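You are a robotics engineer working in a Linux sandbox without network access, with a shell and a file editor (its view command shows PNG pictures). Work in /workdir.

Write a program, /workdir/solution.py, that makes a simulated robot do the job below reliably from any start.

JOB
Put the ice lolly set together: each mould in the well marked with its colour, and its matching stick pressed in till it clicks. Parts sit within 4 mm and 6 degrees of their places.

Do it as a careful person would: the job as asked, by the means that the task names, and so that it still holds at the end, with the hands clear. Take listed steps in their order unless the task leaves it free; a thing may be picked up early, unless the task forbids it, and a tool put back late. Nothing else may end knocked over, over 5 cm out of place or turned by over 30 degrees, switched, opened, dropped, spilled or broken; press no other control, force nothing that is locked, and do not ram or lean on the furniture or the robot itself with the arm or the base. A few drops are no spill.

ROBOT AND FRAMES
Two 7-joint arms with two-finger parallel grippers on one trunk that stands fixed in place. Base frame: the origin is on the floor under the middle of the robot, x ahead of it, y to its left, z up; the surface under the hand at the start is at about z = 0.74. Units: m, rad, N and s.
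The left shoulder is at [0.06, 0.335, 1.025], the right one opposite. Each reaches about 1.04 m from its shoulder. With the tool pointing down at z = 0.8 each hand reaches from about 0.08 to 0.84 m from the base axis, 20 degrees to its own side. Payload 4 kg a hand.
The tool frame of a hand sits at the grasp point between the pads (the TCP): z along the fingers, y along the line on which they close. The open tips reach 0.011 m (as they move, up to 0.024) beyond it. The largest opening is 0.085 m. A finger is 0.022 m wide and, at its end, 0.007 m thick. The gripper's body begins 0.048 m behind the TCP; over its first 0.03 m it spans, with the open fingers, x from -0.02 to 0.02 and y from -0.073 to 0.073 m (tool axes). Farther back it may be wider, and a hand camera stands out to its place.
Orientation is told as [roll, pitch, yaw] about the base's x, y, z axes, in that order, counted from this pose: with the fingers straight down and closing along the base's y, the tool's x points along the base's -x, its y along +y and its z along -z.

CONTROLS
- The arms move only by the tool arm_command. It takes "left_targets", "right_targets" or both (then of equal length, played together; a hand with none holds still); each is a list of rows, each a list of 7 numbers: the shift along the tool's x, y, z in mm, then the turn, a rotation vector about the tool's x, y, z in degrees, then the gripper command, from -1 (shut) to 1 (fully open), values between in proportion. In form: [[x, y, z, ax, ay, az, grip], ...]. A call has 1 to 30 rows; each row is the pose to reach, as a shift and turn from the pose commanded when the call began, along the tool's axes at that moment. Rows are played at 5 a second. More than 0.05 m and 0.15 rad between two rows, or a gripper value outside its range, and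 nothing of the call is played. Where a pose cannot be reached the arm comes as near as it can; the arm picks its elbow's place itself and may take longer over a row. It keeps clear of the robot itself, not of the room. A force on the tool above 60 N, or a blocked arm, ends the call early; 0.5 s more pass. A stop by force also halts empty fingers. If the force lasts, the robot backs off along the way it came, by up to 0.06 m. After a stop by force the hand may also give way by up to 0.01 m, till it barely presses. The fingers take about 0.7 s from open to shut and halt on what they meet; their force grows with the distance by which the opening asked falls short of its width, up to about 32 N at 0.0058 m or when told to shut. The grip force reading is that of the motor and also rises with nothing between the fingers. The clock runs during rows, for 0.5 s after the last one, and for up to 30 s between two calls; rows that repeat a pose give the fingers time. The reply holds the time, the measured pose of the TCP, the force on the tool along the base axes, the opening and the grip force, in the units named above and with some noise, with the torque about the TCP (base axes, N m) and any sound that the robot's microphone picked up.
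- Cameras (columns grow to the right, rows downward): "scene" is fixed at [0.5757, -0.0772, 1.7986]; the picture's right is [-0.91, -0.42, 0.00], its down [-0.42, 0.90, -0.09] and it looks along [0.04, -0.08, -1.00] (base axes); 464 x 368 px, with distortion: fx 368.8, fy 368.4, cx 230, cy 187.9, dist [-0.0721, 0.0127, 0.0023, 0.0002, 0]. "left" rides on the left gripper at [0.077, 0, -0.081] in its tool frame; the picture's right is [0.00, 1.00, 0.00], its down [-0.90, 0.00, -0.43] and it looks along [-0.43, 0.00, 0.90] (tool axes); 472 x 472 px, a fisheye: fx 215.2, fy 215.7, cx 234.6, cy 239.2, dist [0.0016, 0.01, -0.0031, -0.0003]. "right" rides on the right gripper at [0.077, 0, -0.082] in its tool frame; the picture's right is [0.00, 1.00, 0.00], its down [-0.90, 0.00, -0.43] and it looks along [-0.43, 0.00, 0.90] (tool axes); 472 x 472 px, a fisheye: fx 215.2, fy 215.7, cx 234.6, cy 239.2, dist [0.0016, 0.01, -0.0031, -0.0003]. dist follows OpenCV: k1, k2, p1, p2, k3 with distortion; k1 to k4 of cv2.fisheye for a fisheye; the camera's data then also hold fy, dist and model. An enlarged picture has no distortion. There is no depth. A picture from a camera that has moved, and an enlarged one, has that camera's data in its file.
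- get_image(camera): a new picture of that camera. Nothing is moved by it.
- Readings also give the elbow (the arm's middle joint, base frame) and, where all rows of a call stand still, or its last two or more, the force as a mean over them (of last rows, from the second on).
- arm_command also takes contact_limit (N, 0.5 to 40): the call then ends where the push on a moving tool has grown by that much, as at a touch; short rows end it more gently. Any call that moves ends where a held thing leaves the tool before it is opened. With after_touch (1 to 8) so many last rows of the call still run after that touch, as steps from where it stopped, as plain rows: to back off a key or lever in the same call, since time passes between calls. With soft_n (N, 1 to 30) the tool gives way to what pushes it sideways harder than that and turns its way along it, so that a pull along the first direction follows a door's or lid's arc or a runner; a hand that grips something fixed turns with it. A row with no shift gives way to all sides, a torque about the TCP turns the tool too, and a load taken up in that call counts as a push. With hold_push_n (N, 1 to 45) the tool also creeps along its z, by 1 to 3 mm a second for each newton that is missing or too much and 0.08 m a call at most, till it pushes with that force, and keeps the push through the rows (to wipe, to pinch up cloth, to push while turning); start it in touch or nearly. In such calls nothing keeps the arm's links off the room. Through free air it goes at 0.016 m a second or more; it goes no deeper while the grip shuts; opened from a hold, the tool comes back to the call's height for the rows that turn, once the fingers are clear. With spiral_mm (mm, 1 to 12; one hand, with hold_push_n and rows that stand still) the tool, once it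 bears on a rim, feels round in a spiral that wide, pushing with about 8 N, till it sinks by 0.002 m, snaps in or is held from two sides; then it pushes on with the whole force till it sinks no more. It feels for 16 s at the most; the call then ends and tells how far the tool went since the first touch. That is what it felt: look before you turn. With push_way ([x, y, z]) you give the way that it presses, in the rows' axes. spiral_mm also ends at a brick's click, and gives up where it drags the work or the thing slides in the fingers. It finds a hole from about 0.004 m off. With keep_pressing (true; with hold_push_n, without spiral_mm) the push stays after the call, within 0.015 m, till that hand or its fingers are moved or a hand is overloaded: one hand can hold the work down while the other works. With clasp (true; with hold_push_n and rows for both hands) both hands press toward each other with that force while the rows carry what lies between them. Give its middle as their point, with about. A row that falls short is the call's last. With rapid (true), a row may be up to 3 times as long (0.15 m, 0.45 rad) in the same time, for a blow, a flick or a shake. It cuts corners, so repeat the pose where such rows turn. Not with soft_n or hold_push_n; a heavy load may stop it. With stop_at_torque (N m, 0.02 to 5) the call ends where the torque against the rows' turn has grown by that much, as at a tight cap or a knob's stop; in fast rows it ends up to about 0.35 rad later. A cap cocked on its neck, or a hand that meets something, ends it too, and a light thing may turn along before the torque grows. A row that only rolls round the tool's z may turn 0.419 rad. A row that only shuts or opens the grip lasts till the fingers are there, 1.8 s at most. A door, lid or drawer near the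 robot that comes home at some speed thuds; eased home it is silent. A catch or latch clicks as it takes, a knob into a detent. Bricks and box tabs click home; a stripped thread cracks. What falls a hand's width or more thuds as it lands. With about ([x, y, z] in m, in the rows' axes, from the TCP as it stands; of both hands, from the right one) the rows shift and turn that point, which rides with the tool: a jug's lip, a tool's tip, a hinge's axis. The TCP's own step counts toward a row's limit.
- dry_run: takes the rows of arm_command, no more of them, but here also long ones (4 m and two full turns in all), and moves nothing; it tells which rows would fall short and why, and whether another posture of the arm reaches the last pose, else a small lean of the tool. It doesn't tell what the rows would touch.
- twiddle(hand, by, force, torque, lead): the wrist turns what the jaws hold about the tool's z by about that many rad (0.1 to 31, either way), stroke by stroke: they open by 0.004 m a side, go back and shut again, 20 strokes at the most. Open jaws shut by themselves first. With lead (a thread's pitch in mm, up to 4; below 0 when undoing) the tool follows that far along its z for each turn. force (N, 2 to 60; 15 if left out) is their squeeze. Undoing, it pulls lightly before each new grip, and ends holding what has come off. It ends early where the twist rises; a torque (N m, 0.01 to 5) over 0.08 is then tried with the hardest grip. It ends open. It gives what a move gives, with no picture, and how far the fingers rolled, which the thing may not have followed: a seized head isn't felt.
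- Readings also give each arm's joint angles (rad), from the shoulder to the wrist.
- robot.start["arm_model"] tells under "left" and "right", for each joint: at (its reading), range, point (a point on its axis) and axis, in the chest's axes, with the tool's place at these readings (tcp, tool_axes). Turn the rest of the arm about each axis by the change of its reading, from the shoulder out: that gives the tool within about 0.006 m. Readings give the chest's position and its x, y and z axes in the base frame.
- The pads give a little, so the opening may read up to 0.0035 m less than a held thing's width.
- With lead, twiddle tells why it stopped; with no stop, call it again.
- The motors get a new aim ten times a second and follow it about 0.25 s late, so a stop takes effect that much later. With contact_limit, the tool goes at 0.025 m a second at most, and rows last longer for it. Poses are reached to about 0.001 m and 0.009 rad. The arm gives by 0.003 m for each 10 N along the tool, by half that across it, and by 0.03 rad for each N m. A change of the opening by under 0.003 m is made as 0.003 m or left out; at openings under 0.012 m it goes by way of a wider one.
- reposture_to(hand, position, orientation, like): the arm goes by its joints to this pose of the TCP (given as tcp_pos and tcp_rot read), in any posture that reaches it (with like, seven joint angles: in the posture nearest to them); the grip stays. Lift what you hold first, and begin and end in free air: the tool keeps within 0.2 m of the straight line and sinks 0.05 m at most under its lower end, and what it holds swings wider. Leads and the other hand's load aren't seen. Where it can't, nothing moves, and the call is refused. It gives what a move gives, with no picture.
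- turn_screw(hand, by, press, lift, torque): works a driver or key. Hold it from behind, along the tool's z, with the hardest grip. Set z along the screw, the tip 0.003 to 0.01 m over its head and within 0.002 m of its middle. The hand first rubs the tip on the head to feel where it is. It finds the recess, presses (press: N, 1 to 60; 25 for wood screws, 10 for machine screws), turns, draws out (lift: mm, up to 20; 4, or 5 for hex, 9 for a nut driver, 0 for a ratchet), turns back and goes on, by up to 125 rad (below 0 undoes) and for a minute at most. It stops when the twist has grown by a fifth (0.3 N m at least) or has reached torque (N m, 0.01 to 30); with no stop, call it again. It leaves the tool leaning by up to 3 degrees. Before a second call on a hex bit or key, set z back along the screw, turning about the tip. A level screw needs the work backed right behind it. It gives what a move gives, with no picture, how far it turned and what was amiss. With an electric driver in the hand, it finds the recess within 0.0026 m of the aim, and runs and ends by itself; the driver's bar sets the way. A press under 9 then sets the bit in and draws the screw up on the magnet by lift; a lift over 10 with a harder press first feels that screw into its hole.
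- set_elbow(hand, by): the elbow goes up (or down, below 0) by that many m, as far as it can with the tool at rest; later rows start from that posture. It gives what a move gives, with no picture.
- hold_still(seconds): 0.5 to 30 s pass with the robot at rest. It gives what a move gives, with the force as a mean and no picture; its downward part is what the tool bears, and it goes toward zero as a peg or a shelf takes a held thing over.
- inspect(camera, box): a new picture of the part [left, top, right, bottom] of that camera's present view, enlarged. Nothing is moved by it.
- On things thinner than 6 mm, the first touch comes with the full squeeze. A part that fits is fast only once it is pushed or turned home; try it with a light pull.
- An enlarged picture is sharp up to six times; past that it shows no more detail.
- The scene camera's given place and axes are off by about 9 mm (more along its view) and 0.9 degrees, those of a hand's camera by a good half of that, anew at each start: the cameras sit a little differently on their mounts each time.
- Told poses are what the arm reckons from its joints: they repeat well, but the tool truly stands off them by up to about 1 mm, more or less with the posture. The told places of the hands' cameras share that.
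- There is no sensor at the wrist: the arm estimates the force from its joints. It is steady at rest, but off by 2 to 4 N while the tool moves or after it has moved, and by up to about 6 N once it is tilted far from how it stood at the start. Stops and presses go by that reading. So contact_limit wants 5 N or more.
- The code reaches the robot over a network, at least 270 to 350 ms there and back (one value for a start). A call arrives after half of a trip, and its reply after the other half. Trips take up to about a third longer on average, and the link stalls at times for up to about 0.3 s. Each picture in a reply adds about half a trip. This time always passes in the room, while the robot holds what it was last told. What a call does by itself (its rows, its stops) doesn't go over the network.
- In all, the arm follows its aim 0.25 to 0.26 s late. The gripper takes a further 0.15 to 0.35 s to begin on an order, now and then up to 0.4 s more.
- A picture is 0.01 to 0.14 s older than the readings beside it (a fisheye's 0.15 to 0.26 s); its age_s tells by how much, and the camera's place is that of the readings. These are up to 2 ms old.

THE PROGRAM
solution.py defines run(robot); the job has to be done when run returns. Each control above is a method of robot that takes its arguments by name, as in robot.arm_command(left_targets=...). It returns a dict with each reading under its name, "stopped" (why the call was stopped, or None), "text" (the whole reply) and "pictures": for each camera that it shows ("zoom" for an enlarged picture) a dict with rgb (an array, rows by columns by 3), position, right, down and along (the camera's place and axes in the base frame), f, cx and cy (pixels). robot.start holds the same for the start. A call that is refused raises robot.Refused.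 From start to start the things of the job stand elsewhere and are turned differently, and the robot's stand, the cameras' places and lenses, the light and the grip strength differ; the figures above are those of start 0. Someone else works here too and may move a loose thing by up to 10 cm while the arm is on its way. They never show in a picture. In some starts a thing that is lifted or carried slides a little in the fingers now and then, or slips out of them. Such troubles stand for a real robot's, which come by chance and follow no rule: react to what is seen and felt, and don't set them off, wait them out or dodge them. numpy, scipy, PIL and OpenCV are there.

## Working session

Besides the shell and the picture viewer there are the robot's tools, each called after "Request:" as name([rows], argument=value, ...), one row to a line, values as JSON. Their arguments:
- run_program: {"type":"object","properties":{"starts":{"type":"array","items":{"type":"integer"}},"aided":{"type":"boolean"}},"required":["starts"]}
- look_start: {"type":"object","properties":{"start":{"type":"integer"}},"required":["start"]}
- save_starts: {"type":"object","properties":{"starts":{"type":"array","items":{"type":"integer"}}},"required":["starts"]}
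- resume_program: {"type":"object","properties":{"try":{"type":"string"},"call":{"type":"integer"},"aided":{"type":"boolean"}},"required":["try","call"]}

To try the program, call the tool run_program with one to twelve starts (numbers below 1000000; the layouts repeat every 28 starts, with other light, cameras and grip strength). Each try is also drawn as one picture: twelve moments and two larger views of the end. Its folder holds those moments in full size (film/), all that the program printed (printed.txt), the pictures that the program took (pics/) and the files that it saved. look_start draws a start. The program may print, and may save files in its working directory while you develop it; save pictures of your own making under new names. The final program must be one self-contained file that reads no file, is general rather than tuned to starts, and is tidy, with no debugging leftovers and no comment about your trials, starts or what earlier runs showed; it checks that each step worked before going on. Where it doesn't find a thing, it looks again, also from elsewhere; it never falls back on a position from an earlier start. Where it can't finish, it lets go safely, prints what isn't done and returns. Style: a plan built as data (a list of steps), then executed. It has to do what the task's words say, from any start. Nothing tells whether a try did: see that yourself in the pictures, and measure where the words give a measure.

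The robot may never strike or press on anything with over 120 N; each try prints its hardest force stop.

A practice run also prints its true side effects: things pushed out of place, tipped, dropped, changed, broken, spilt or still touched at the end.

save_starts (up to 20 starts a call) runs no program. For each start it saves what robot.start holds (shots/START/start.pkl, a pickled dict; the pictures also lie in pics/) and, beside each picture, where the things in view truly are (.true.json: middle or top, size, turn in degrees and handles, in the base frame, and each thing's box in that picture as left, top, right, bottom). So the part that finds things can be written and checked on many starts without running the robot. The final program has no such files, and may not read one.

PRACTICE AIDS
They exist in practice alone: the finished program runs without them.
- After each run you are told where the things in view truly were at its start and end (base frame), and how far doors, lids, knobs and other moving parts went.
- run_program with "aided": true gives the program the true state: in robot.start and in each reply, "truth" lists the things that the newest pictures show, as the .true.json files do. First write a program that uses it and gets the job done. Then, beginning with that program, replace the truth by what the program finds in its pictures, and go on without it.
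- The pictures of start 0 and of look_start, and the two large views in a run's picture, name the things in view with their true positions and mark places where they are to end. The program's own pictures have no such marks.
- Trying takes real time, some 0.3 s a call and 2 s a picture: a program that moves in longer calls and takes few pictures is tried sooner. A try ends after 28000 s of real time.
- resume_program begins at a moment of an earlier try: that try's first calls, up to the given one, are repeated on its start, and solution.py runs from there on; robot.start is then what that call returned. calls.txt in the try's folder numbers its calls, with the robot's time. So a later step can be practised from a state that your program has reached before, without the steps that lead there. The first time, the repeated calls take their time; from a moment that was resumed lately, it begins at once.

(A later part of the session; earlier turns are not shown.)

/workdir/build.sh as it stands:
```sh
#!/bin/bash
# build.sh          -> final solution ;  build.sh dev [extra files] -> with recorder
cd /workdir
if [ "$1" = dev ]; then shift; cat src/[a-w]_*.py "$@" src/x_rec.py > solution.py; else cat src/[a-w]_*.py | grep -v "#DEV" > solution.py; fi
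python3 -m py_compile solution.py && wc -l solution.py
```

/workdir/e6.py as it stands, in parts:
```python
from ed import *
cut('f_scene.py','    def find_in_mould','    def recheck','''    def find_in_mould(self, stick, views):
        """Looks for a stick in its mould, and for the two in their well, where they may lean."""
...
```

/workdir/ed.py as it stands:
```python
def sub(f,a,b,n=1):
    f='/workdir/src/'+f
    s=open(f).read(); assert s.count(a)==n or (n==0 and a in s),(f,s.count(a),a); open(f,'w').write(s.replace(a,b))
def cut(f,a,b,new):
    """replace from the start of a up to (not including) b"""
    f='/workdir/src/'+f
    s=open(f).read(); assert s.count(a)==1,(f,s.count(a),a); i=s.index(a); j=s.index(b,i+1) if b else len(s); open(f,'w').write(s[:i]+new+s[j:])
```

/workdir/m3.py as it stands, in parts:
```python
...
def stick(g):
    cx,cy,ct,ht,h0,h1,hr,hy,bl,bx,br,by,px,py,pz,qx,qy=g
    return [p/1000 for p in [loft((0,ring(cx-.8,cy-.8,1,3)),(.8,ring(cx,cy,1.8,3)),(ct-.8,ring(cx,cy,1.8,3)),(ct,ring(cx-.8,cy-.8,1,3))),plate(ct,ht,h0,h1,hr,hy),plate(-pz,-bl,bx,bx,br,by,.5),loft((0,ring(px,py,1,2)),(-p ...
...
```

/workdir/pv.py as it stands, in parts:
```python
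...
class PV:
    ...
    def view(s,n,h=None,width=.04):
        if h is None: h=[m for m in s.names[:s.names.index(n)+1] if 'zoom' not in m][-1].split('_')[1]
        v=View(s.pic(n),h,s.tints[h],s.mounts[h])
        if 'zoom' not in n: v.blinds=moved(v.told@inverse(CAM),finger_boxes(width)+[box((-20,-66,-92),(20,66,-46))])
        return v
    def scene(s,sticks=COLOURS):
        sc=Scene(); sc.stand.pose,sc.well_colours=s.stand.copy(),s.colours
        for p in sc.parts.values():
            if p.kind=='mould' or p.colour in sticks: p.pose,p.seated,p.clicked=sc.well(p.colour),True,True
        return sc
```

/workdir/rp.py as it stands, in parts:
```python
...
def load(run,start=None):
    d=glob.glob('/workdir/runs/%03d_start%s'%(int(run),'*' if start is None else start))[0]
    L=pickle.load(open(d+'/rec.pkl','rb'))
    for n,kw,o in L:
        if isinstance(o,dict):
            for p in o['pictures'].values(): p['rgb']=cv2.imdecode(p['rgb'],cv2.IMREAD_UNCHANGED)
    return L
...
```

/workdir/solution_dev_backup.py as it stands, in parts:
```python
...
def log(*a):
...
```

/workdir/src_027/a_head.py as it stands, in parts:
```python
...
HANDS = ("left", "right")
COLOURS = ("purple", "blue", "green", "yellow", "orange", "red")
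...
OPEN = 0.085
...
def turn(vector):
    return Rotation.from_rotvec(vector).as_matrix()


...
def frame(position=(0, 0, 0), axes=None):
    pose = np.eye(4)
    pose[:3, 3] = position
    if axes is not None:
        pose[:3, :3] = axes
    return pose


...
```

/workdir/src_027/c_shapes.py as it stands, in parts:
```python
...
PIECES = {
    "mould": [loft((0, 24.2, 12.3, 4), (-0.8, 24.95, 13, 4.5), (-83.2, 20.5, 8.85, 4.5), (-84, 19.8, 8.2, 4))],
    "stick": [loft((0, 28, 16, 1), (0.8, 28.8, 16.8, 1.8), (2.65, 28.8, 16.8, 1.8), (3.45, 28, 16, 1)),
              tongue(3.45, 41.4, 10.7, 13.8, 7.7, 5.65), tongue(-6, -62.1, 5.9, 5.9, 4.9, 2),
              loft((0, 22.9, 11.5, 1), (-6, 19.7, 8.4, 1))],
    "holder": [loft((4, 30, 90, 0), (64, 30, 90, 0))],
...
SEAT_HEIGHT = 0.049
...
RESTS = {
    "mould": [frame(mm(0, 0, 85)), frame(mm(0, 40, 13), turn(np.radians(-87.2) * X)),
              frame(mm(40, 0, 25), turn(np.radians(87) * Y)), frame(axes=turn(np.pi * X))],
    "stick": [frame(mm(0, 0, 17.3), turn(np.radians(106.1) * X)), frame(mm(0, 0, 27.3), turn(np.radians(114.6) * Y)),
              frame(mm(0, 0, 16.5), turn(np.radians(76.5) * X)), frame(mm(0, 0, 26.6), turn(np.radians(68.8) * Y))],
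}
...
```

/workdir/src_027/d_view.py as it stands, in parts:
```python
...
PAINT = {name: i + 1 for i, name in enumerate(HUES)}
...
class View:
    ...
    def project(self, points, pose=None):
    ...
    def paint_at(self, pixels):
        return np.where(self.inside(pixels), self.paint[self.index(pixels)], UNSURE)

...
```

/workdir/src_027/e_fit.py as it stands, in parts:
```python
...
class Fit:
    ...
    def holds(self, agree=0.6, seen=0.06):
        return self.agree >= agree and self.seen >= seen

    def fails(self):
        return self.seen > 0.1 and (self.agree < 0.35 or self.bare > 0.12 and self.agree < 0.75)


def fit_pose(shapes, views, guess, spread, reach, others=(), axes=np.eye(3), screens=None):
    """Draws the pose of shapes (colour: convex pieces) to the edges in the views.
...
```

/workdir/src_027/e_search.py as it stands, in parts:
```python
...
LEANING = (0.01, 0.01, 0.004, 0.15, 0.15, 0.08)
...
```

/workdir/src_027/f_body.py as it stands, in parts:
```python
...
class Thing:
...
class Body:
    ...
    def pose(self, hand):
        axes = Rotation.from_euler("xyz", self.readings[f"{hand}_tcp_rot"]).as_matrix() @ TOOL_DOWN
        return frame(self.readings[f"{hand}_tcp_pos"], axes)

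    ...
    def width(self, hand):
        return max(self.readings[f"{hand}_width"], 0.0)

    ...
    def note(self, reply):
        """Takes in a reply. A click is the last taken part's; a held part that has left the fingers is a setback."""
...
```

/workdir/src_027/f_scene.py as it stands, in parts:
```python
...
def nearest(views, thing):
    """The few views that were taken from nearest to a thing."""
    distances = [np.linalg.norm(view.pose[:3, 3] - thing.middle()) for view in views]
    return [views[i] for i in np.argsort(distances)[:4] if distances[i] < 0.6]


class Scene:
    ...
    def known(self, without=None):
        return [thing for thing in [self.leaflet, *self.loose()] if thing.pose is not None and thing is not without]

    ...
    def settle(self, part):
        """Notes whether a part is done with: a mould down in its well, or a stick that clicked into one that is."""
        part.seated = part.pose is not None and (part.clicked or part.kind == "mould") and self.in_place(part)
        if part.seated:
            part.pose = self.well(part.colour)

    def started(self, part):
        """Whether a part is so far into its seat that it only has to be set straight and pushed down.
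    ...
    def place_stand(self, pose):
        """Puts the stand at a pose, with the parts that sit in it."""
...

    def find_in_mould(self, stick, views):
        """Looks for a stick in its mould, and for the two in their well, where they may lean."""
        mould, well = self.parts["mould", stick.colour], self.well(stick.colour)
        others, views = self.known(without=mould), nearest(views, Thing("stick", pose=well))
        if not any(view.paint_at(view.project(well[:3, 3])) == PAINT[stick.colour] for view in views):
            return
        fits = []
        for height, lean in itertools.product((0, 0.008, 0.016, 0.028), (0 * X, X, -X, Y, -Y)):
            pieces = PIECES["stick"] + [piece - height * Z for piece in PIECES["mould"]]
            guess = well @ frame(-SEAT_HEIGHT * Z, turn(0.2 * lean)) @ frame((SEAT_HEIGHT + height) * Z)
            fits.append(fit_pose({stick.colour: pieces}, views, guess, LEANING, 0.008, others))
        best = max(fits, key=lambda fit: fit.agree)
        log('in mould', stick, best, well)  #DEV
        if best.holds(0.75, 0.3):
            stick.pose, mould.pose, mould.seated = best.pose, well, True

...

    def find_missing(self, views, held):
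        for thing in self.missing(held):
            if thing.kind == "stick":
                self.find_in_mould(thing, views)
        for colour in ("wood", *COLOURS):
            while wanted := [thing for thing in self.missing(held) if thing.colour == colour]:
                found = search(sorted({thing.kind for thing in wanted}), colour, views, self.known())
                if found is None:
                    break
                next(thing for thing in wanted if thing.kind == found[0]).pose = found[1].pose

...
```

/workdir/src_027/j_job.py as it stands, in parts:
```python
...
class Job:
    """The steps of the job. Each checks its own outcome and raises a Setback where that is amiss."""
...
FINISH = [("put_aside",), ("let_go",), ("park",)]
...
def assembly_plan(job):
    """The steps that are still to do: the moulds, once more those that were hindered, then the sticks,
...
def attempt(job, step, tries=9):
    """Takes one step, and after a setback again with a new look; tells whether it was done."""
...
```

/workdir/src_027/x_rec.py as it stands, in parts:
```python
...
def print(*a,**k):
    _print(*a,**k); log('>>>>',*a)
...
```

```bash
cd /workdir && grep -n "^LEANING\|^SEATED\|^LYING\|^FLAT\|^PLATE" src/*.py; cat src/e_search.py; cat t24.py; ls runs | tail -30; cat runs/030_start425262/calls.txt | sed -n '455,475p' | cut -c1-220; tail -5 runs/030_start425262/calls.txt | cut -c1-200
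```

```text
src/e_pattern.py:3:PLATE = np.array([mm(x, y, 40) for x in (-109, -37.5, 37.5, 109) for y in (-55, -30, 3, 36, 59)]
src/e_search.py:6:LYING = (0.015, 0.015, 0.0015, 0.04, 0.04, 0.25)
src/e_search.py:7:LEANING = (0.01, 0.01, 0.004, 0.15, 0.15, 0.08)
src/e_search.py:8:FLAT = (0.02, 0.02, 0.001, 0.002, 0.002, 0.2)
src/e_search.py:9:SEATED = (0.0025, 0.0025, 0.0008, 0.008, 0.008, 0.03)
# ---------------------------------------------------------------- finding parts and holders

COMPASS = np.array([[np.cos(angle), np.sin(angle)] for angle in np.arange(16) * np.pi / 8])
PATCH_AREAS = {"mould": (2e-4, 7e-3), "stick": (2e-4, 7e-3), "holder": (3e-3, 3e-2)}
LOOSE = (0.02, 0.02, 0.02, 0.4, 0.4, 0.4)
LYING = (0.015, 0.015, 0.0015, 0.04, 0.04, 0.25)
LEANING = (0.01, 0.01, 0.004, 0.15, 0.15, 0.08)
FLAT = (0.02, 0.02, 0.001, 0.002, 0.002, 0.2)
SEATED = (0.0025, 0.0025, 0.0008, 0.008, 0.008, 0.03)


def aspects(kind):
    """What may show of a thing, as its corners and the ways it may then be turned, the usual ones closely spaced.

    Of a stick that stands in a mould, only the cap and the handle show."""
    yaws = many_turns(Z, np.arange(36) * np.pi / 18)
    if kind == "holder":
        return [(PIECES[kind][0], yaws[:18])]
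    steps = np.arange(160) + 0.5
    tilts = many_turns(Z, 2.39996 * steps) @ many_turns(X, np.arccos(1 - steps / 80))
    any_way = (tilts[:, None] @ many_turns(Z, np.arange(8) * np.pi / 8)).reshape(-1, 3, 3)
    whole = np.concatenate(PIECES[kind]), np.concatenate([*(yaws @ rest[:3, :3] for rest in RESTS[kind]), any_way])
    return [whole, (np.concatenate(PIECES[kind][:2]), yaws[:18])] if kind == "stick" else [whole]


def twin_gap(a, b):
    """Distance and angle between two poses of a thing that looks the same after half a turn."""
    return min((gap(a, b @ twin) for twin in TWINS), key=lambda both: both[1])


def over_table(point):
    return 0.2 < point[0] < 1.0 and -0.98 < point[1] < 0.68 and TABLE - 0.008 < point[2] < TABLE + 0.17


def patches(views, kind, colour, others):
    """The colour patches (view, pixels, sight line) that may be such a thing and are none of the others."""
    known = [piece for thing in others if thing.colour == colour for piece in thing.pieces()]
    printed = [solid for thing in others if thing.kind == "leaflet" for solid in thing.boxes()]
    labels = [label for thing in others if thing.kind == "stand" for label in carry(thing.pose, LABELS)]
    least, most = PATCH_AREAS[kind]
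    result = []
    for view in views:
        for blob in view.blobs(colour, without=known):
            middle = (blob.min(axis=0) + blob.max(axis=0)) / 2
            point = view.at_height(middle, TABLE + 0.04)[0]
            if (over_table(point) and least < len(blob) / view.scale_at(point) ** 2 < most
                    and not hidden(view.pose[:3, 3], point[None], printed)[0]
                    and all(np.linalg.norm(point - label) > 0.008 for label in labels)):
                result.append((view, blob, view.rays(middle)[0]))
    return result


def meetings(found):
    """Points where the sight lines of patches from several views meet, each with its patches, best first."""
    eyes, rays = np.array([view.pose[:3, 3] for view, _, _ in found]), np.array([ray for _, _, ray in found])
    across = np.eye(3) - rays[:, :, None] * rays[:, None]
    result = []
    for pair in map(list, itertools.combinations(range(len(found)), 2)):
        if abs(rays[pair[0]] @ rays[pair[1]]) > 0.99 or np.linalg.norm(eyes[pair[0]] - eyes[pair[1]]) < 0.03:
            continue
        point = np.linalg.solve(across[pair].sum(axis=0), np.einsum("nij,nj->i", across[pair], eyes[pair]))
        misses = np.linalg.norm(np.einsum("nij,nj->ni", across, point - eyes), axis=1)
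        if over_table(point) and misses[pair].max() < 0.016:
            members = np.flatnonzero(misses < 0.022)
            result.append((np.sum(0.03 - misses[members]), point, [found[i] for i in members]))
    distinct = []
    for _, point, members in sorted(result, key=lambda entry: -entry[0]):
        if all(np.linalg.norm(point - other) > 0.035 for other, _ in distinct):
            distinct.append((point, sorted(members, key=lambda patch: -len(patch[1]))[:4]))
    return distinct


def likely_poses(corners, turns, point, members, count=4):
    """The poses near a point at which some corners match the patches' extents best, each with its mean miss."""
    middle = (corners.min(axis=0) + corners.max(axis=0)) / 2
    placed = (corners[ConvexHull(corners).vertices] - middle) @ turns.transpose(0, 2, 1) + point
    slopes, misses = [], []
    for view, blob, _ in members:
        scale = view.scale_at(point)
        slopes.append(COMPASS @ (view.project(point + 1e-3 * np.eye(3)) - view.project(point)).T / 1e-3 / scale)
        misses.append(((blob @ COMPASS.T).max(axis=0) - (view.project(placed) @ COMPASS.T).max(axis=1)) / scale)
    slopes, misses = np.vstack(slopes), np.hstack(misses)
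    weights = np.ones_like(misses)
    for _ in range(4):
        normal = np.einsum("hm,mi,mj->hij", weights, slopes, slopes) + 1e-3 * np.eye(3)
        shifts = np.linalg.solve(normal, ((weights * misses) @ slopes)[..., None])[..., 0]
        left = np.abs(misses - shifts @ slopes.T)
        weights = 1 / (1 + (left / 0.003) ** 2)
    sunk = np.maximum(0, TABLE - 0.004 - placed[..., 2].min(axis=1) - shifts[:, 2])
    costs = np.minimum(left, 0.008).mean(axis=1) + 0.2 * sunk
    chosen = []
    for i in np.argsort(costs)[:80]:
        pose = frame(point + shifts[i] - turns[i] @ middle, turns[i])
        if len(chosen) < count and all(twin_gap(pose, other)[1] > 0.4 for _, other in chosen):
            chosen.append((costs[i], pose))
    return chosen


def search(kinds, colour, views, others):
    """The best match (kind, fit) for a thing of one colour that is none of the others, or None."""
    found = patches(views, kinds[0], colour, others)
    best = None
    for point, members in meetings(found)[:6] if found else ():
        guesses = [(cost, kind, pose) for kind in kinds for aspect in aspects(kind)
                   for cost, pose in likely_poses(*aspect, point, members)]
        for cost, kind, pose in sorted(guesses, key=lambda guess: guess[0]):
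            if cost > 0.006:
                break
            if kind == "holder":
                pose[2, 3] = TABLE
            fit = fit_pose({colour: PIECES[kind]}, [view for view, _, _ in members], pose,
                           FLAT if kind == "holder" else LOOSE, 0.008, others)
            above = min(carry(fit.pose, piece)[:, 2].min() for piece in PIECES[kind]) > TABLE - 0.005
            needed = best[1].agree if best else 0.45 if kind == "holder" else 0.62
            if above and fit.holds(needed, 0.2) and not fit.fails():
                best = kind, fit
                if fit.agree > 0.9:
                    return best
    return best


from pv import *
P=PV('runs/030_start425262'); print(P.stand[:3,3],np.degrees(heading(P.stand)))
def unit_fit(sc,c,views):
    well=sc.well(c); own=[p for p in sc.parts.values() if p.colour==c]; others=[t for t in sc.known() if t not in own]
    pieces=sum((PIECES[p.kind] for p in own if p.pose is not None),[])
    fits=[fit_pose({c:pieces},views,well@frame(-SEAT_HEIGHT*Z,turn(.14*l))@frame(SEAT_HEIGHT*Z),LEANING,.006,others) for l in (0*X,X,-X,Y,-Y)]
    f=max(fits,key=lambda f:f.agree); o=inverse(well)@f.pose
    return 'seen %.2f agree %.2f d %s r %s'%(f.seen,f.agree,(o[:3,3]*1000).round(1),np.degrees(turn_vector(o[:3,:3])).round(1))
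for n,st in [('476_right',['purple']),('479_zoom',['purple']),('482_zoom',['purple']),('490_zoom',['purple','blue']),('508_right',['purple','blue']),('510_zoom',['purple','blue']),('522_zoom',['purple','blue','green']),('581_right',['purple','blue','green']),('583_zoom',['purple','blue','green']),('647_right',['purple','blue','green','yellow']),('649_zoom',['purple','blue','green','yellow']),('738_right',['purple','blue','green','yellow','orange']),('751_zoom',COLOURS),('756_right',COLOURS),('762_right',COLOURS),('767_right',COLOURS)]:
    sc=P.scene(st); v=[P.view(n)]; sc.place_stand(sc.fit(sc.stand,v).pose); print(n,unit_fit(sc,'blue',v))
sc=P.scene(); v=[P.view(n) for n in P.names[-3:]]; sc.place_stand(sc.fit(sc.stand,v).pose)
for c in COLOURS:
    f=sc.fit(sc.parts['stick',c],v); o=inverse(sc.well(c))@f.pose
    print(c,unit_fit(sc,c,v),'| present: seen %.2f agree %.2f bare %.2f'%(f.seen,f.agree,f.bare),(o[:3,3]*1000).round(1),np.degrees(turn_vector(o[:3,:3])).round(1))
027_start795318
027_start936575
028_start263257
028_start296102
028_start299131
028_start320811
028_start354890
028_start382708
028_start443027
028_start447452
028_start471441
028_start774720
028_start822230
028_start907629
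029_start320811
029_start936575
030_start107015
030_start183609
030_start230293
030_start293504
030_start296567
030_start379666
030_start400224
030_start425262
030_start496191
030_start633198
030_start802861
030_start827422
031_start425262
032_start425262
455 1021.9 s inspect
456 1022.5 s inspect
457 1024.4 s arm_command
458 1024.8 s inspect
459 1025.4 s inspect
460 1027.0 s arm_command
461 1030.1 s arm_command
462 1036.5 s arm_command
463 1037.8 s arm_command
464 1039.3 s arm_command
465 1041.4 s arm_command
466 1043.0 s arm_command
467 1043.4 s inspect
468 1047.1 s arm_command
469 1052.8 s arm_command
470 1054.7 s reposture_to
471 1056.5 s reposture_to
472 1057.9 s arm_command
473 1063.8 s arm_command
474 1067.3 s arm_command
475 1069.4 s arm_command
704 1576.5 s get_image
705 1583.3 s arm_command
706 1589.1 s arm_command
707 1595.0 s arm_command
708 1596.5 s arm_command
```

```bash
cd /workdir && cat src/g_pilot.py; cat runs/030_start425262/printed.txt; ls runs/030_start425262/pics | tail -12; cat hook4.py | head -60
```

```text
# ---------------------------------------------------------------- moving about

SWIVELS = np.linspace(-1.4, 1.4, 15)
SIDE = {"left": 1, "right": -1}
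SIGHT = turn(-0.25 * Y) @ Z
OTHER_ARM = {hand: [box((-10, -265 * side, 950), (150, -445 * side, 1500)),
                    box((230, -530 * side, 1050), (420, -710 * side, 1450))] for hand, side in SIDE.items()}


def leaning(position, yaw, lean):
    """A tool pose that points down and by lean ahead, turned by yaw."""
    return frame(position, turn(yaw * Z) @ turn(-lean * Y) @ TOOL_DOWN)


def link_points(joints):
    """Points along the upper arm and the forearm, from the joints' points."""
    shoulder, elbow, wrist = (joints[..., None, i, :] for i in (1, 3, 5))
    shares = np.linspace(0, 1, 5)[:, None]
    return np.concatenate([shoulder + shares[2:] * (elbow - shoulder), elbow + shares[1:] * (wrist - elbow)], axis=-2)


def filled_in(postures, step):
    """The postures passed as the joints turn evenly from each of some postures to the next."""
    pairs = zip(postures, postures[1:])
    return np.concatenate([np.linspace(a, b, int(np.abs(b - a).max() / step) + 2) for a, b in pairs])


def legs(*postures):
    return list(zip(postures, postures[1:]))


class Pilot:
    """Finds postures and ways for an arm, and takes it along them; the other arm waits aside."""

    def __init__(self, body, scene):
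        self.body, self.scene = body, scene
        self.parked = set()

    def postures(self, hand, paths):
        """For tool paths (n by m poses): the cost of the best way to hold the arm, and its m postures."""
        arm, count = self.body.arms[hand], paths.shape[:2]
        q = arm.solve(paths.reshape(-1, 4, 4), SWIVELS).reshape(*count, len(SWIVELS), 7)
        slack = np.minimum(q - arm.low, arm.high - q)
        bend, wrist = q[..., 3].min(axis=1), np.abs(q[..., 5]).min(axis=1)
        slack = np.delete(slack, 3, axis=-1).min(axis=(1, 3))
        folded = arm.high[3] - q[..., 3].max(axis=1)
        jerk = np.abs(q - q[:, :1]).max(axis=(1, 3))
        cost = (0.4 * np.abs(SWIVELS - 0.4 * SIDE[hand]) + 6 * np.maximum(0, 0.45 - slack)
                + 4 * np.maximum(0, 0.7 - bend) + 4 * np.maximum(0, 0.3 - folded)
                + 3 * np.maximum(0, 0.5 - wrist) + np.maximum(0, jerk - 0.5)
                + 0.1 * np.abs(q[:, 0] - self.body.posture(hand)).max(axis=-1))
        cost[(slack < 0.12) | (bend < 0.22) | (folded < 0.04) | (wrist < 0.15) | (jerk > 1.3)] = np.inf
        usable = np.isfinite(cost)
        if usable.any():
            links = link_points(arm.forward(q.swapaxes(1, 2)[usable].reshape(-1, 7))[1])
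            room = box_distance(links, [TABLE_TOP, *ROOM, ANYTHING, *OTHER_ARM[hand]]).reshape(usable.sum(), -1)
            cost[usable] += np.where(room.min(axis=1) < 0.055, np.inf, 0)
        best = cost.argmin(axis=1)
        return cost.min(axis=1), q[np.arange(count[0]), :, best]

    def raised(self, hand, posture, height):
        """A posture with the tool higher by about that much, drawn in where the arm is at its length."""
        arm = self.body.arms[hand]
        for _ in range(int(np.ceil(height / 0.04))):
            tool = arm.forward(posture)[0][0]
            inward = unit(arm.shoulder - tool[:3, 3]) * (1, 1, 0)
            steps = [shifted(tool, 0.04 * Z + pull * inward) for pull in (0, 0.01, 0.02, -0.02)]
            higher, arrived = arm.refine([posture] * len(steps), np.array(steps), 10)
            usable = arrived & (arm.slack(higher) > 0.05) & (higher[:, 3] > 0.2)
            if not usable.any():
                break
            posture = higher[np.argmax(usable)]
        return posture

    def is_free(self, hand, leg, obstacles):
        """Whether the arm can pass through some postures with everything kept well clear."""
        tools, joints, _ = self.body.arms[hand].forward(filled_in(leg, 0.04))
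        return (clearance(tools, self.body.boxes(hand), obstacles).min() > 0.022
                and box_distance(link_points(joints), obstacles + OTHER_ARM[hand]).min() > 0.045)

    def glide(self, hand, leg):
        """Leads the tool along the way it has as the arm passes through some postures, and ends in the last."""
        body, arm, posture = self.body, self.body.arms[hand], leg[-1]
        tools = arm.forward(filled_in(leg, 0.01))[0]
        steps = [max(np.array(gap(a, b)) / (0.035, 0.095)) for a, b in zip(tools, tools[1:])]
        progress = np.r_[0, np.cumsum(steps)]
        marks = np.linspace(0, progress[-1], int(1.1 * progress[-1]) + 2)[1:]
        kept = body.follow(hand, tools[np.minimum(np.searchsorted(progress, marks), len(tools) - 1)])
        off = np.abs(posture - body.posture(hand)).max()
        if not kept or off > 0.9: log('glide', hand, kept, len(marks), np.round(posture - body.posture(hand), 2))  #DEV
        if not kept:
            self.swing(hand, posture)
        elif off > 0.45:
            for stop in np.linspace(body.posture(hand), posture, int(off / 0.5) + 2)[1:]:
                body.swing(hand, arm.refine(stop, tools[-1])[0][0])

    def swing(self, hand, posture, splits=3):
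        """Has the robot turn the joints to a posture, in halves where it finds the way too wide."""
        start = self.body.posture(hand)
        if self.body.swing(hand, posture):
            return
        if splits == 0:
            raise Setback(f"the {hand} arm found no way")
        self.swing(hand, (start + posture) / 2, splits - 1)
        self.swing(hand, posture, splits - 1)

    def arch(self, hand, start, end):
        """Postures between two others, each raised where the tool would sink on the way."""
        stops = np.linspace(start, end, 6)[1:-1]
        heights = self.body.arms[hand].forward(stops)[0][:, 2, 3]
        return [self.raised(hand, stop, 1.04 - height) for stop, height in zip(stops, heights)]

    def straight(self, hand, start, end):
        """Postures from one to another that keep the tool on a straight line; None where the arm has none."""
        arm = self.body.arms[hand]
        stops = np.linspace(start, end, 9)
        tools = arm.forward(stops)[0]
        tools[:, :3, 3] = np.linspace(tools[0, :3, 3], tools[-1, :3, 3], len(stops))
        leg, arrived = arm.refine(stops, tools, 12)
        usable = arrived & (arm.slack(leg) > 0.05) & (leg[:, 3] > 0.2) & (np.abs(leg[:, 5]) > 0.15)
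        return leg if usable[1:-1].all() and np.abs(leg - stops).max() < 0.9 else None

    def routes(self, hand, start, end):
        """Lists of legs that lead from over one posture to over another, the plainest first.

        A part is carried straight and low, so that it stays on the table if it falls."""
        lifts = (0, 0.04, 0.08, 0.12, 0.2)
        starts, ends = ({lift: self.raised(hand, q, lift) for lift in lifts} for q in (start, end))
        pairs = [(starts[rise], ends[fall]) for rise, fall in sorted(itertools.product(lifts, repeat=2), key=sum)]
        for first, last in pairs if self.body.holds(hand) else ():
            leg = self.straight(hand, first, last)
            if leg is not None:
                yield [leg]
        middle = self.postures(hand, leaning((0.5, 0.2 * SIDE[hand], 1.08), 0, 0.3)[None, None])[1][0, 0]
        for detour, (first, last) in itertools.product(([], [middle]), pairs):
            yield legs(first, *detour, last)
        for first, last in ((starts[lift], ends[lift]) for lift in (0.12, 0.2)):
            yield legs(first, *self.arch(hand, first, last), last)
            yield legs(first, *self.arch(hand, first, middle), middle, *self.arch(hand, middle, last), last)

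    def travel(self, hand, goal, posture=None):
        """Takes the tool to a pose: straight up as far as needed, over, and straight down."""
        body, arm = self.body, self.body.arms[hand]
        if posture is None:
            cost, postures = self.postures(hand, goal[None, None])
            if not np.isfinite(cost[0]):
                raise Setback(f"a pose is out of the {hand} arm's reach")
            posture = postures[0, 0]
        start, end = body.posture(hand), arm.refine(posture, goal)[0][0]
        known = self.scene.obstacles()
        worlds = [known + [ANYTHING]]
        if self.scene.sure:
            worlds = [known + [ANYTHING_LOW if body.holds(hand) else ANYTHING], known]
        way = next((way for obstacles in worlds for way in self.routes(hand, start, end)
                    if all(self.is_free(hand, leg, obstacles) for leg in way)), None)
        if way is None:
            raise Setback(f"there is no free way for the {hand} arm")
        if len(way) > 1 or body.holds(hand): log('travel', len(way), len(way[0]), arm.forward(np.array([start, way[0][0], way[-1][-1], end]))[0][:, 2, 3])  #DEV
        self.parked.discard(hand)
        if not np.allclose(way[0][0], start):
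            body.go(hand, arm.forward(way[0][0])[0][0])
        for leg in way:
            self.glide(hand, leg)
        body.go(hand, goal)

    def park(self, hand):
        if hand not in self.parked:
            self.travel(hand, leaning((0.33, 0.62 * SIDE[hand], 1.08), 0.3 * SIDE[hand], 0.1))
            self.parked.add(hand)

    def make_room_for(self, hand):
        self.park(HANDS[1 - HANDS.index(hand)])

    def viewpoints(self, hand, target, count):
        """Tool poses from which a hand's camera sees a point, as unlike each other as the arm can make them."""
        eye = self.body.cameras[hand][:3, 3]
        grid = np.array(list(itertools.product(np.arange(-np.pi, np.pi, np.pi / 8), (-0.2, 0.05, 0.35, 0.6),
                                               (0.22, 0.27, 0.33, 0.42))))
        poses = np.array([leaning(target, yaw, lean) @ frame(-eye - distance * SIGHT) for yaw, lean, distance in grid])
        cost = self.postures(hand, poses[:, None])[0] + 6 * grid[:, 2]
        cost[clearance(poses, self.body.boxes(hand), [ANYTHING, *self.scene.obstacles()]) < 0.025] = np.inf
        sights, sides = poses[:, :3, :3] @ SIGHT, poses[:, :3, 1]
        novelty, chosen = 2 - 2 * np.linalg.norm(sights + Z, axis=1), []
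        while len(chosen) < count and np.isfinite(cost).any():
            best = np.argmin(cost - novelty)
            cost[best] = np.inf
            apart = 4 * np.linalg.norm(sights - sights[best], axis=1) + np.linalg.norm(sides - sides[best], axis=1)
            novelty = np.minimum(novelty, apart) if chosen else np.minimum(apart, 3)
            chosen.append(best)
        return list(poses[chosen])


seat stick red: the red stick slipped out of the fingers
All moulds are in their wells, and all sticks clicked in.
743_zoom.json
743_zoom.png
744_zoom.json
744_zoom.png
751_zoom.json
751_zoom.png
756_right.json
756_right.png
762_right.json
762_right.png
767_right.json
767_right.png

TIME_LIMIT=1800
```

```bash
cd /workdir && cat > e8.py <<'EOF'
from ed import *
cut('f_scene.py','    def find_in_mould(self, stick, views):','    def find_missing(self, views, held):','''    def fit_leaning(self, part, views, heights=(0,)):
        """Fits a mould that may lean in its well, or a stick with that mould, at one of some heights in it."""
        mould, well = self.parts["mould", part.colour], self.well(part.colour)
        others, fits = [thing for thing in self.known() if thing not in (part, mould)], []
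        for height, lean in itertools.product(heights, (0 * X, X, -X, Y, -Y)):
            pieces = [piece - height * Z for piece in PIECES["mould"]] + ([] if part is mould else PIECES["stick"])
            guess = well @ frame(-SEAT_HEIGHT * Z, turn(0.2 * lean)) @ frame((SEAT_HEIGHT + height) * Z)
            fits.append(fit_pose({part.colour: pieces}, views, guess, LEANING, 0.008, others))
        return max(fits, key=lambda fit: fit.agree)

    def find_in_mould(self, stick, views):
        """Looks for a stick in its mould, and for the two in their well."""
        mould, well = self.parts["mould", stick.colour], self.well(stick.colour)
        views = nearest(views, Thing("stick", pose=well))
        if any(view.paint_at(view.project(well[:3, 3])) == PAINT[stick.colour] for view in views):
            fit = self.fit_leaning(stick, views, heights=(0, 0.008, 0.016, 0.028))
            log('in mould', stick, fit, well)  #DEV
            if fit.holds(0.75, 0.3):
                stick.pose, mould.pose, mould.seated = fit.pose, well, True

    def recheck(self, things, views):
        """Corrects the poses of things, and forgets those that the views deny; tells whether there were any.

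        A seated part that matches poorly may have tipped against the side of its well."""
        for thing in things:
            near = nearest(views, thing)
            fit = self.fit(thing, near)
            if thing.seated and not fit.holds(0.82):
                tipped = self.fit_leaning(thing, near)
                log('tipped?', thing, fit, thing.pose, tipped, thing.pose)  #DEV
                fit = tipped if tipped.holds(max(0.85, fit.agree + 0.15), 0.2) else fit
            if fit.fails():
                thing.pose, thing.seated = None, False
            elif fit.holds(0.7, 0.2):
                thing.pose = fit.pose
        return any(thing.pose is None for thing in things)

''')
EOF
cat ed.py; python3 e8.py; diff src_027/f_scene.py src/f_scene.py; ls runs/031_start425262 runs/032_start425262; cat runs/03[12]_start425262/printed.txt; ls shots | head -50
```

```text
def sub(f,a,b,n=1):
    f='/workdir/src/'+f
    s=open(f).read(); assert s.count(a)==n or (n==0 and a in s),(f,s.count(a),a); open(f,'w').write(s.replace(a,b))
def cut(f,a,b,new):
    """replace from the start of a up to (not including) b"""
    f='/workdir/src/'+f
    s=open(f).read(); assert s.count(a)==1,(f,s.count(a),a); i=s.index(a); j=s.index(b,i+1) if b else len(s); open(f,'w').write(s[:i]+new+s[j:])
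127a128,137
>     def fit_leaning(self, part, views, heights=(0,)):
>         """Fits a mould that may lean in its well, or a stick with that mould, at one of some heights in it."""
>         mould, well = self.parts["mould", part.colour], self.well(part.colour)
>         others, fits = [thing for thing in self.known() if thing not in (part, mould)], []
>         for height, lean in itertools.product(heights, (0 * X, X, -X, Y, -Y)):
>             pieces = [piece - height * Z for piece in PIECES["mould"]] + ([] if part is mould else PIECES["stick"])
>             guess = well @ frame(-SEAT_HEIGHT * Z, turn(0.2 * lean)) @ frame((SEAT_HEIGHT + height) * Z)
>             fits.append(fit_pose({part.colour: pieces}, views, guess, LEANING, 0.008, others))
>         return max(fits, key=lambda fit: fit.agree)
> 
129c139
<         """Looks for a stick in its mould, and for the two in their well, where they may lean."""
---
>         """Looks for a stick in its mould, and for the two in their well."""
131,142c141,146
<         others, views = self.known(without=mould), nearest(views, Thing("stick", pose=well))
<         if not any(view.paint_at(view.project(well[:3, 3])) == PAINT[stick.colour] for view in views):
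<             return
<         fits = []
<         for height, lean in itertools.product((0, 0.008, 0.016, 0.028), (0 * X, X, -X, Y, -Y)):
<             pieces = PIECES["stick"] + [piece - height * Z for piece in PIECES["mould"]]
<             guess = well @ frame(-SEAT_HEIGHT * Z, turn(0.2 * lean)) @ frame((SEAT_HEIGHT + height) * Z)
<             fits.append(fit_pose({stick.colour: pieces}, views, guess, LEANING, 0.008, others))
<         best = max(fits, key=lambda fit: fit.agree)
<         log('in mould', stick, best, well)  #DEV
<         if best.holds(0.75, 0.3):
<             stick.pose, mould.pose, mould.seated = best.pose, well, True
---
>         views = nearest(views, Thing("stick", pose=well))
>         if any(view.paint_at(view.project(well[:3, 3])) == PAINT[stick.colour] for view in views):
>             fit = self.fit_leaning(stick, views, heights=(0, 0.008, 0.016, 0.028))
>             log('in mould', stick, fit, well)  #DEV
>             if fit.holds(0.75, 0.3):
>                 stick.pose, mould.pose, mould.seated = fit.pose, well, True
145c149,151
<         """Corrects the poses of things, and forgets those that the views deny; tells whether there were any."""
---
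>         """Corrects the poses of things, and forgets those that the views deny; tells whether there were any.
> 
>         A seated part that matches poorly may have tipped against the side of its well."""
147c153,158
<             fit = self.fit(thing, nearest(views, thing))
---
>             near = nearest(views, thing)
>             fit = self.fit(thing, near)
>             if thing.seated and not fit.holds(0.82):
>                 tipped = self.fit_leaning(thing, near)
>                 log('tipped?', thing, fit, thing.pose, tipped, thing.pose)  #DEV
>                 fit = tipped if tipped.holds(max(0.85, fit.agree + 0.15), 0.2) else fit
runs/031_start425262:
calls.txt
film
film.png
pics
printed.txt
solution.py

runs/032_start425262:
calls.txt
film
film.png
pics
printed.txt
solution.py
t: 1030.1
left_tcp_pos: [0.3302, 0.6197, 1.0801]
left_tcp_rot: [0.0, -0.099, 0.303]
left_force: [0.6, -0.4, -0.4]
left_mean force: [0.58, -0.42, -0.35]
left_torque: [0.11, 0.11, -0.02]
left_width: 0.0392
left_finger_force: 0.1
left_joint angles: [-0.654, 0.14, 0.246, 1.606, -0.093, 1.319, -2.529]
left_elbow: [0.1041, 0.3709, 1.4409]
right_tcp_pos: [0.6533, -0.0325, 0.8969]
right_tcp_rot: [-0.005, -1.312, 0.993]
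right_force: [-2.3, -3.0, 0.8]
right_mean force: [-2.42, -2.89, 0.54]
right_torque: [0.21, -0.22, -0.2]
right_width: 0.028
right_finger_force: 43.4
right_joint angles: [0.035, 0.937, -0.108, 1.906, -2.162, 1.063, -0.204]
right_elbow: [0.399, -0.3231, 1.2751]
right joints allow a turn about the tool's z of: [4.363, -4.538]
chest position: [0.0, -0.0001, 1.0249]
chest axes: [[1.0, 0.0, 0.0], [0.0, 1.0, 0.0], [0.0, 0.0, 1.0]]
scene lolly stand [0.706, -0.087, 0.76] -34.0 0
scene red lolly mould [0.628, -0.071, 0.786] 146.0 0
scene orange lolly mould [0.69, -0.113, 0.786] -34.0 0
scene green lolly mould [0.664, -0.017, 0.786] -34.0 0
scene blue lolly mould [0.726, -0.057, 0.786] -33.0 0
scene green lolly stick [0.665, -0.016, 0.86] 147.0 0
scene blue lolly stick [0.727, -0.057, 0.819] 147.0 0
right lolly stand [0.706, -0.087, 0.76] -34.0 0
right red lolly mould [0.628, -0.071, 0.786] 146.0 0
right orange lolly mould [0.69, -0.113, 0.786] -34.0 0
right green lolly mould [0.664, -0.017, 0.786] -34.0 0
right blue lolly mould [0.726, -0.057, 0.786] -33.0 0
right green lolly stick [0.665, -0.016, 0.86] 147.0 0
right blue lolly stick [0.727, -0.057, 0.819] 147.0 0
t: 1036.5
left_tcp_pos: [0.3299, 0.6197, 1.0802]
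left_tcp_rot: [0.0, -0.099, 0.303]
left_force: [0.5, -0.4, -0.3]
left_mean force: [0.53, -0.39, -0.38]
left_torque: [0.09, 0.09, -0.02]
left_width: 0.0392
left_finger_force: 0.1
left_joint angles: [-0.654, 0.14, 0.246, 1.606, -0.093, 1.319, -2.529]
left_elbow: [0.1041, 0.3709, 1.4409]
right_tcp_pos: [0.6539, -0.0326, 0.8553]
right_tcp_rot: [-0.014, -1.323, 1.003]
right_force: [-4.7, -3.1, 13.0]
right_mean force: [-4.72, -3.26, 13.07]
right_torque: [0.48, -0.24, -0.37]
right_width: 0.028
right_finger_force: 43.4
right_joint angles: [0.037, 1.045, -0.101, 1.878, -2.185, 1.121, -0.127]
right_elbow: [0.424, -0.3221, 1.2361]
right joints allow a turn about the tool's z of: [4.538, -4.363]
chest position: [-0.0003, -0.0001, 1.0249]
chest axes: [[1.0, 0.0, 0.0003], [0.0, 1.0, 0.0], [-0.0003, 0.0, 1.0]]
heard: snap
scene lolly stand [0.706, -0.087, 0.76] -34.0 0
scene red lolly mould [0.628, -0.071, 0.786] 146.0 0
scene orange lolly mould [0.691, -0.113, 0.786] -34.0 0
scene green lolly mould [0.665, -0.016, 0.786] -33.0 0
scene blue lolly mould [0.728, -0.056, 0.787] -34.0 9
scene green lolly stick [0.665, -0.016, 0.819] 147.0 0
scene blue lolly stick [0.731, -0.052, 0.82] 146.0 10
right lolly stand [0.706, -0.087, 0.76] -34.0 0
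right red lolly mould [0.628, -0.071, 0.786] 146.0 0
right orange lolly mould [0.691, -0.113, 0.786] -34.0 0
right green lolly mould [0.665, -0.016, 0.786] -33.0 0
right blue lolly mould [0.728, -0.056, 0.787] -34.0 9
right green lolly stick [0.665, -0.016, 0.819] 147.0 0
right blue lolly stick [0.731, -0.052, 0.82] 146.0 10
0
1
10
11
12
13
14
15
16
17
18
19
2
20
21
22
23
24
25
26
27
3
4
5
6
7
8
9
```

Request:
save_starts(starts=[425262])

```text
shots/425262: start.pkl, pics/000_scene.true.json, pics/000_right.true.json, pics/000_left.true.json
```

```bash
cd /workdir && cat rp.py | head -30; cat > t27.py <<'EOF'
from pv import *
from multiprocessing import Pool
import time
def one(d):
    try: P=PV(d)
    except Exception as e: print(d,e); return []
    out=[]; V=[P.view(n) for n in P.names[-3:]]
    for v in [V]+[[x] for x in V]+[V[:2],V[1:]]:
        sc=P.scene(); sc.place_stand(sc.fit(sc.stand,V,.008).pose)
        t=time.process_time()
        sticks=[sc.parts['stick',c] for c in COLOURS]
        sc.recheck(sticks,v)
        for p in sc.parts.values(): sc.settle(p)
        for p in sc.parts.values():
            if not p.seated: out.append((d,len(v),str(p),None if p.pose is None else (round(np.degrees(np.arccos(p.pose[2,2])),1),sc.started(p)),round(time.process_time()-t,1)))
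    return out
R=sum(Pool(2).map(one,sorted(glob.glob('runs/027_*')+glob.glob('runs/028_*')+glob.glob('runs/030_*'))),[])
for r in R: print(r)
EOF
time python3 t27.py
```

```text
import pickle,glob,cv2,numpy as np,warnings
np.set_printoptions(precision=4,suppress=True,linewidth=170)
def source(files=None):
    return ''.join(open(f).read() for f in files or sorted(glob.glob('/workdir/src/[a-w]_*.py')))
def load(run,start=None):
    d=glob.glob('/workdir/runs/%03d_start%s'%(int(run),'*' if start is None else start))[0]
    L=pickle.load(open(d+'/rec.pkl','rb'))
    for n,kw,o in L:
        if isinstance(o,dict):
            for p in o['pictures'].values(): p['rgb']=cv2.imdecode(p['rgb'],cv2.IMREAD_UNCHANGED)
    return L
class End(BaseException): pass
class Replay:
    class Refused(Exception): pass
    def __init__(s,run,start=None,loose=False):
        s.L=load(run,start); s.start=s.L[0][2]; s.i=0; s.loose=loose
    def __getattr__(s,name):
        def call(**kw):
            s.i+=1
            if s.i>=len(s.L): raise End('log over')
            n,k,o=s.L[s.i]
            if n!=name: raise End(f'diverged at {s.i}: {name} vs {n}')
            if isinstance(o,tuple): raise s.Refused(o[1])
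            return o
        return call
('runs/030_start425262', 3, 'blue stick', (np.float64(9.6), np.True_), 0.6)
('runs/030_start425262', 1, 'blue stick', None, 0.1)
('runs/030_start425262', 2, 'blue stick', (np.float64(9.4), np.True_), 0.5)
('runs/030_start425262', 2, 'blue stick', (np.float64(9.5), np.True_), 0.4)
real	2m3.806s
user	3m35.207s
sys	0m2.030s
```

```bash
cd /workdir && cat > t28.py <<'EOF'
from pv import *
from multiprocessing import Pool
import time
def one(d):
    try: P=PV(d)
    except Exception as e: print(d,e); return []
    out=[]; V=[P.view(n) for n in P.names[-3:]]
    base=P.scene(); st=base.fit(base.stand,V,.008).pose
    for c in COLOURS:
      for ax,deg in ((X,9.5),(X,-9.5),(X,6.5),(X,-6.5)):
        sc=P.scene(); sc.place_stand(st); w0=sc.well
        tilt=frame(-SEAT_HEIGHT*Z,turn(np.radians(deg)*ax))@frame(SEAT_HEIGHT*Z)
        sc.well=lambda k:w0(k)@tilt if k==c else w0(k)
        for kind in RESTS: sc.parts[kind,c].pose=sc.well(c)
        p=sc.parts['stick',c]; f=sc.fit(p,nearest(V,p))
        sc.recheck([p],V)
        out.append((d,c,deg,f.seen,f.agree,-1 if p.pose is None else np.degrees(np.arccos(min(1,p.pose[2,2])))))
    return out
R=sum(Pool(2).map(one,[d for d in sorted(glob.glob('runs/027_*')+glob.glob('runs/028_*')+glob.glob('runs/030_*')) if '425262' not in d]),[])
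for deg in (9.5,6.5):
    A=np.array([r[3:] for r in R if abs(r[2])==deg]); print(deg,len(A),'found',np.mean((A[:,2]>=0)&(A[:,2]<3)),'lost',np.mean(A[:,2]<0)); print(np.percentile(A,[0,1,10,50,90,99,100],axis=0).round(2))
for r in R:
    if r[5]>3 and abs(r[2])>9: print(r[:3],np.round(r[3:],2))
EOF
time python3 t28.py
```

```text
9.5 420 found 0.9976190476190476 lost 0.0
[[0.25 0.26 0.02]
 [0.27 0.31 0.04]
 [0.33 0.48 0.15]
 [0.37 0.6  0.48]
 [0.41 0.7  1.1 ]
 [0.45 0.78 1.94]
 [0.47 0.81 9.47]]
6.5 420 found 0.8785714285714286 lost 0.0
[[0.27 0.5  0.04]
 [0.3  0.55 0.06]
 [0.35 0.64 0.19]
 [0.4  0.73 0.53]
 [0.45 0.81 6.17]
 [0.48 0.86 6.41]
 [0.51 0.89 6.45]]
('runs/030_start296567', 'orange', 9.5) [0.39 0.81 9.47]
real	3m50.500s
user	6m35.603s
sys	0m2.380s
```

```bash
cd /workdir && python3 - <<'EOF'
from ed import *
sub('f_scene.py','not fit.holds(0.82)','not fit.holds(0.9)')
sub('f_scene.py','fit.agree + 0.15), 0.2)','fit.agree + 0.1), 0.2)')
EOF
python3 t27.py; python3 t28.py
```

```text
('runs/030_start425262', 3, 'blue stick', (np.float64(9.6), np.True_), 0.5)
('runs/030_start425262', 1, 'blue stick', None, 0.2)
('runs/030_start425262', 2, 'blue stick', (np.float64(9.4), np.True_), 0.3)
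('runs/030_start425262', 2, 'blue stick', (np.float64(9.5), np.True_), 0.4)
9.5 420 found 1.0 lost 0.0
[[0.25 0.26 0.02]
 [0.27 0.31 0.04]
 [0.33 0.48 0.15]
 [0.37 0.6  0.47]
 [0.41 0.7  1.08]
 [0.45 0.78 1.83]
 [0.47 0.81 2.31]]
6.5 420 found 0.9904761904761905 lost 0.0
[[0.27 0.5  0.04]
 [0.3  0.55 0.06]
 [0.35 0.64 0.18]
 [0.4  0.73 0.49]
 [0.45 0.81 1.14]
 [0.48 0.86 2.74]
 [0.51 0.89 6.42]]
```

```bash
cd /workdir && python3 - <<'EOF'
from pv import *
P=PV('runs/030_start425262')
sc=P.scene(); V=[P.view(n) for n in P.names[-3:]]; st=sc.fit(sc.stand,V,.008).pose
pickle.dump((P.mounts,st,P.colours),open('v/cal425262.pkl','wb')); print(P.mounts,st,P.colours)
EOF
cat > res2.py <<'EOF'


# dev: resume harness - calibration from a file, the set is taken as assembled
import pickle as _pk
class _Start:
    def __init__(s): s.start=_pk.load(open('/workdir/shots/425262/start.pkl','rb'))
def run(robot):
    job=Job(_Start())
    b=job.body; b.robot=robot; b.readings.update(robot.start); b.note(robot.hold_still(seconds=0.5))
    for h in HANDS: b.openings[h]=min(b.width(h),OPEN)
    job.pilot.parked={h for h in HANDS if abs(b.pose(h)[1,3])>.6 and b.pose(h)[2,3]>1.07}
    sc=job.scene
    mounts,sc.stand.pose,sc.well_colours=_pk.load(open('/workdir/v/cal425262.pkl','rb')); b.mounts.update(mounts)
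    for p in sc.parts.values(): p.pose,p.seated,p.clicked=sc.well(p.colour),True,p.kind=='stick'
    parts = job.scene.parts.values()
    ready=True
    for rounds_left in (2, 1, 0):
        for step in assembly_plan(job) if ready else ():
            log('STEP',str(step))
            attempt(job, step)
        ready = ready and rounds_left and not all(part.seated for part in parts) and attempt(job, ("review",))
    for step in FINISH:
        attempt(job, step)
    print([str(part) for part in parts if not part.seated])
EOF
./build.sh dev res2.py
```

```text
{'left': array([[ 1.    ,  0.001 ,  0.0037,  0.0043],
       [-0.001 ,  1.    , -0.0045, -0.0034],
       [-0.0037,  0.0045,  1.    ,  0.003 ],
       [ 0.    ,  0.    ,  0.    ,  1.    ]]), 'right': array([[ 1.    ,  0.0026, -0.0075,  0.0022],
       [-0.0026,  1.    , -0.0006,  0.0002],
       [ 0.0075,  0.0006,  1.    ,  0.001 ],
       [ 0.    ,  0.    ,  0.    ,  1.    ]])} [[ 0.8329  0.5534  0.001   0.7069]
 [-0.5534  0.8329  0.0002 -0.0875]
 [-0.0008 -0.0008  1.      0.74  ]
 [ 0.      0.      0.      1.    ]] ['green', 'blue', 'purple', 'red', 'orange', 'yellow']
2284 solution.py
```

Request:
resume_program(try="030_start425262", call=708)

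```text
start 425262: the program ran to its end; ended at 3660 s after 712 calls; force stops 0; side effects: lolly red stick on the floor; lolly red stick is still touched; picture: runs/034_start425262/film.png
truly, at the start (base frame, m): lolly stand middle [0.705, -0.087, 0.76], turned -34.0 degrees; red lolly mould middle [0.507, 0.088, 0.782], turned -126.0 degrees; orange lolly mould middle [0.581, -0.272, 0.782], turned 65.0 degrees; yellow lolly mould middle [0.604, -0.389, 0.782], turned 111.0 degrees; green lolly mould middle [0.446, 0.189, 0.782], turned 124.0 degrees; blue lolly mould middle [0.811, 0.282, 0.782], turned 7.0 degrees; purple lolly mould middle [0.471, -0.07, 0.782], turned -99.0 degrees; red lolly stick middle [0.722, -0.328, 0.76], turned 6.0 degrees; orange lolly stick middle [0.545, 0.221, 0.76], turned -122.0 degrees; yellow lolly stick middle [0.743, 0.432, 0.76], turned 111.0 degrees; green lolly stick middle [0.489, -0.23, 0.76], turned 130.0 degrees; blue lolly stick middle [0.451, -0.576, 0.76], turned 58.0 degrees; purple lolly stick middle [0.795, 0.141, 0.76], turned -125.0 degrees; stick holder middle [0.66, 0.35, 0.772], turned -90.0 degrees
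truly, at the end (base frame, m): lolly stand middle [0.707, -0.087, 0.76], turned -34.0 degrees; red lolly mould middle [0.627, -0.071, 0.786], turned 147.0 degrees; orange lolly mould middle [0.69, -0.112, 0.786], turned -34.0 degrees; yellow lolly mould middle [0.754, -0.154, 0.786], turned 146.0 degrees; green lolly mould middle [0.665, -0.016, 0.786], turned -34.0 degrees; blue lolly mould middle [0.728, -0.057, 0.786], turned -34.0 degrees; purple lolly mould middle [0.79, -0.099, 0.786], turned -34.0 degrees; red lolly stick middle [0.135, 0.1, 0.079], turned 118.0 degrees; orange lolly stick middle [0.69, -0.112, 0.819], turned 147.0 degrees; yellow lolly stick middle [0.754, -0.154, 0.819], turned 147.0 degrees; green lolly stick middle [0.665, -0.016, 0.819], turned 147.0 degrees; blue lolly stick middle [0.728, -0.058, 0.819], turned 147.0 degrees; purple lolly stick middle [0.791, -0.099, 0.819], turned -34.0 degrees
seat stick orange: the orange stick slipped out of the fingers
seat stick red: the red stick is nowhere to be seen
seat stick red: the red stick is nowhere to be seen
['red stick']
calls 713 cpu 52
```

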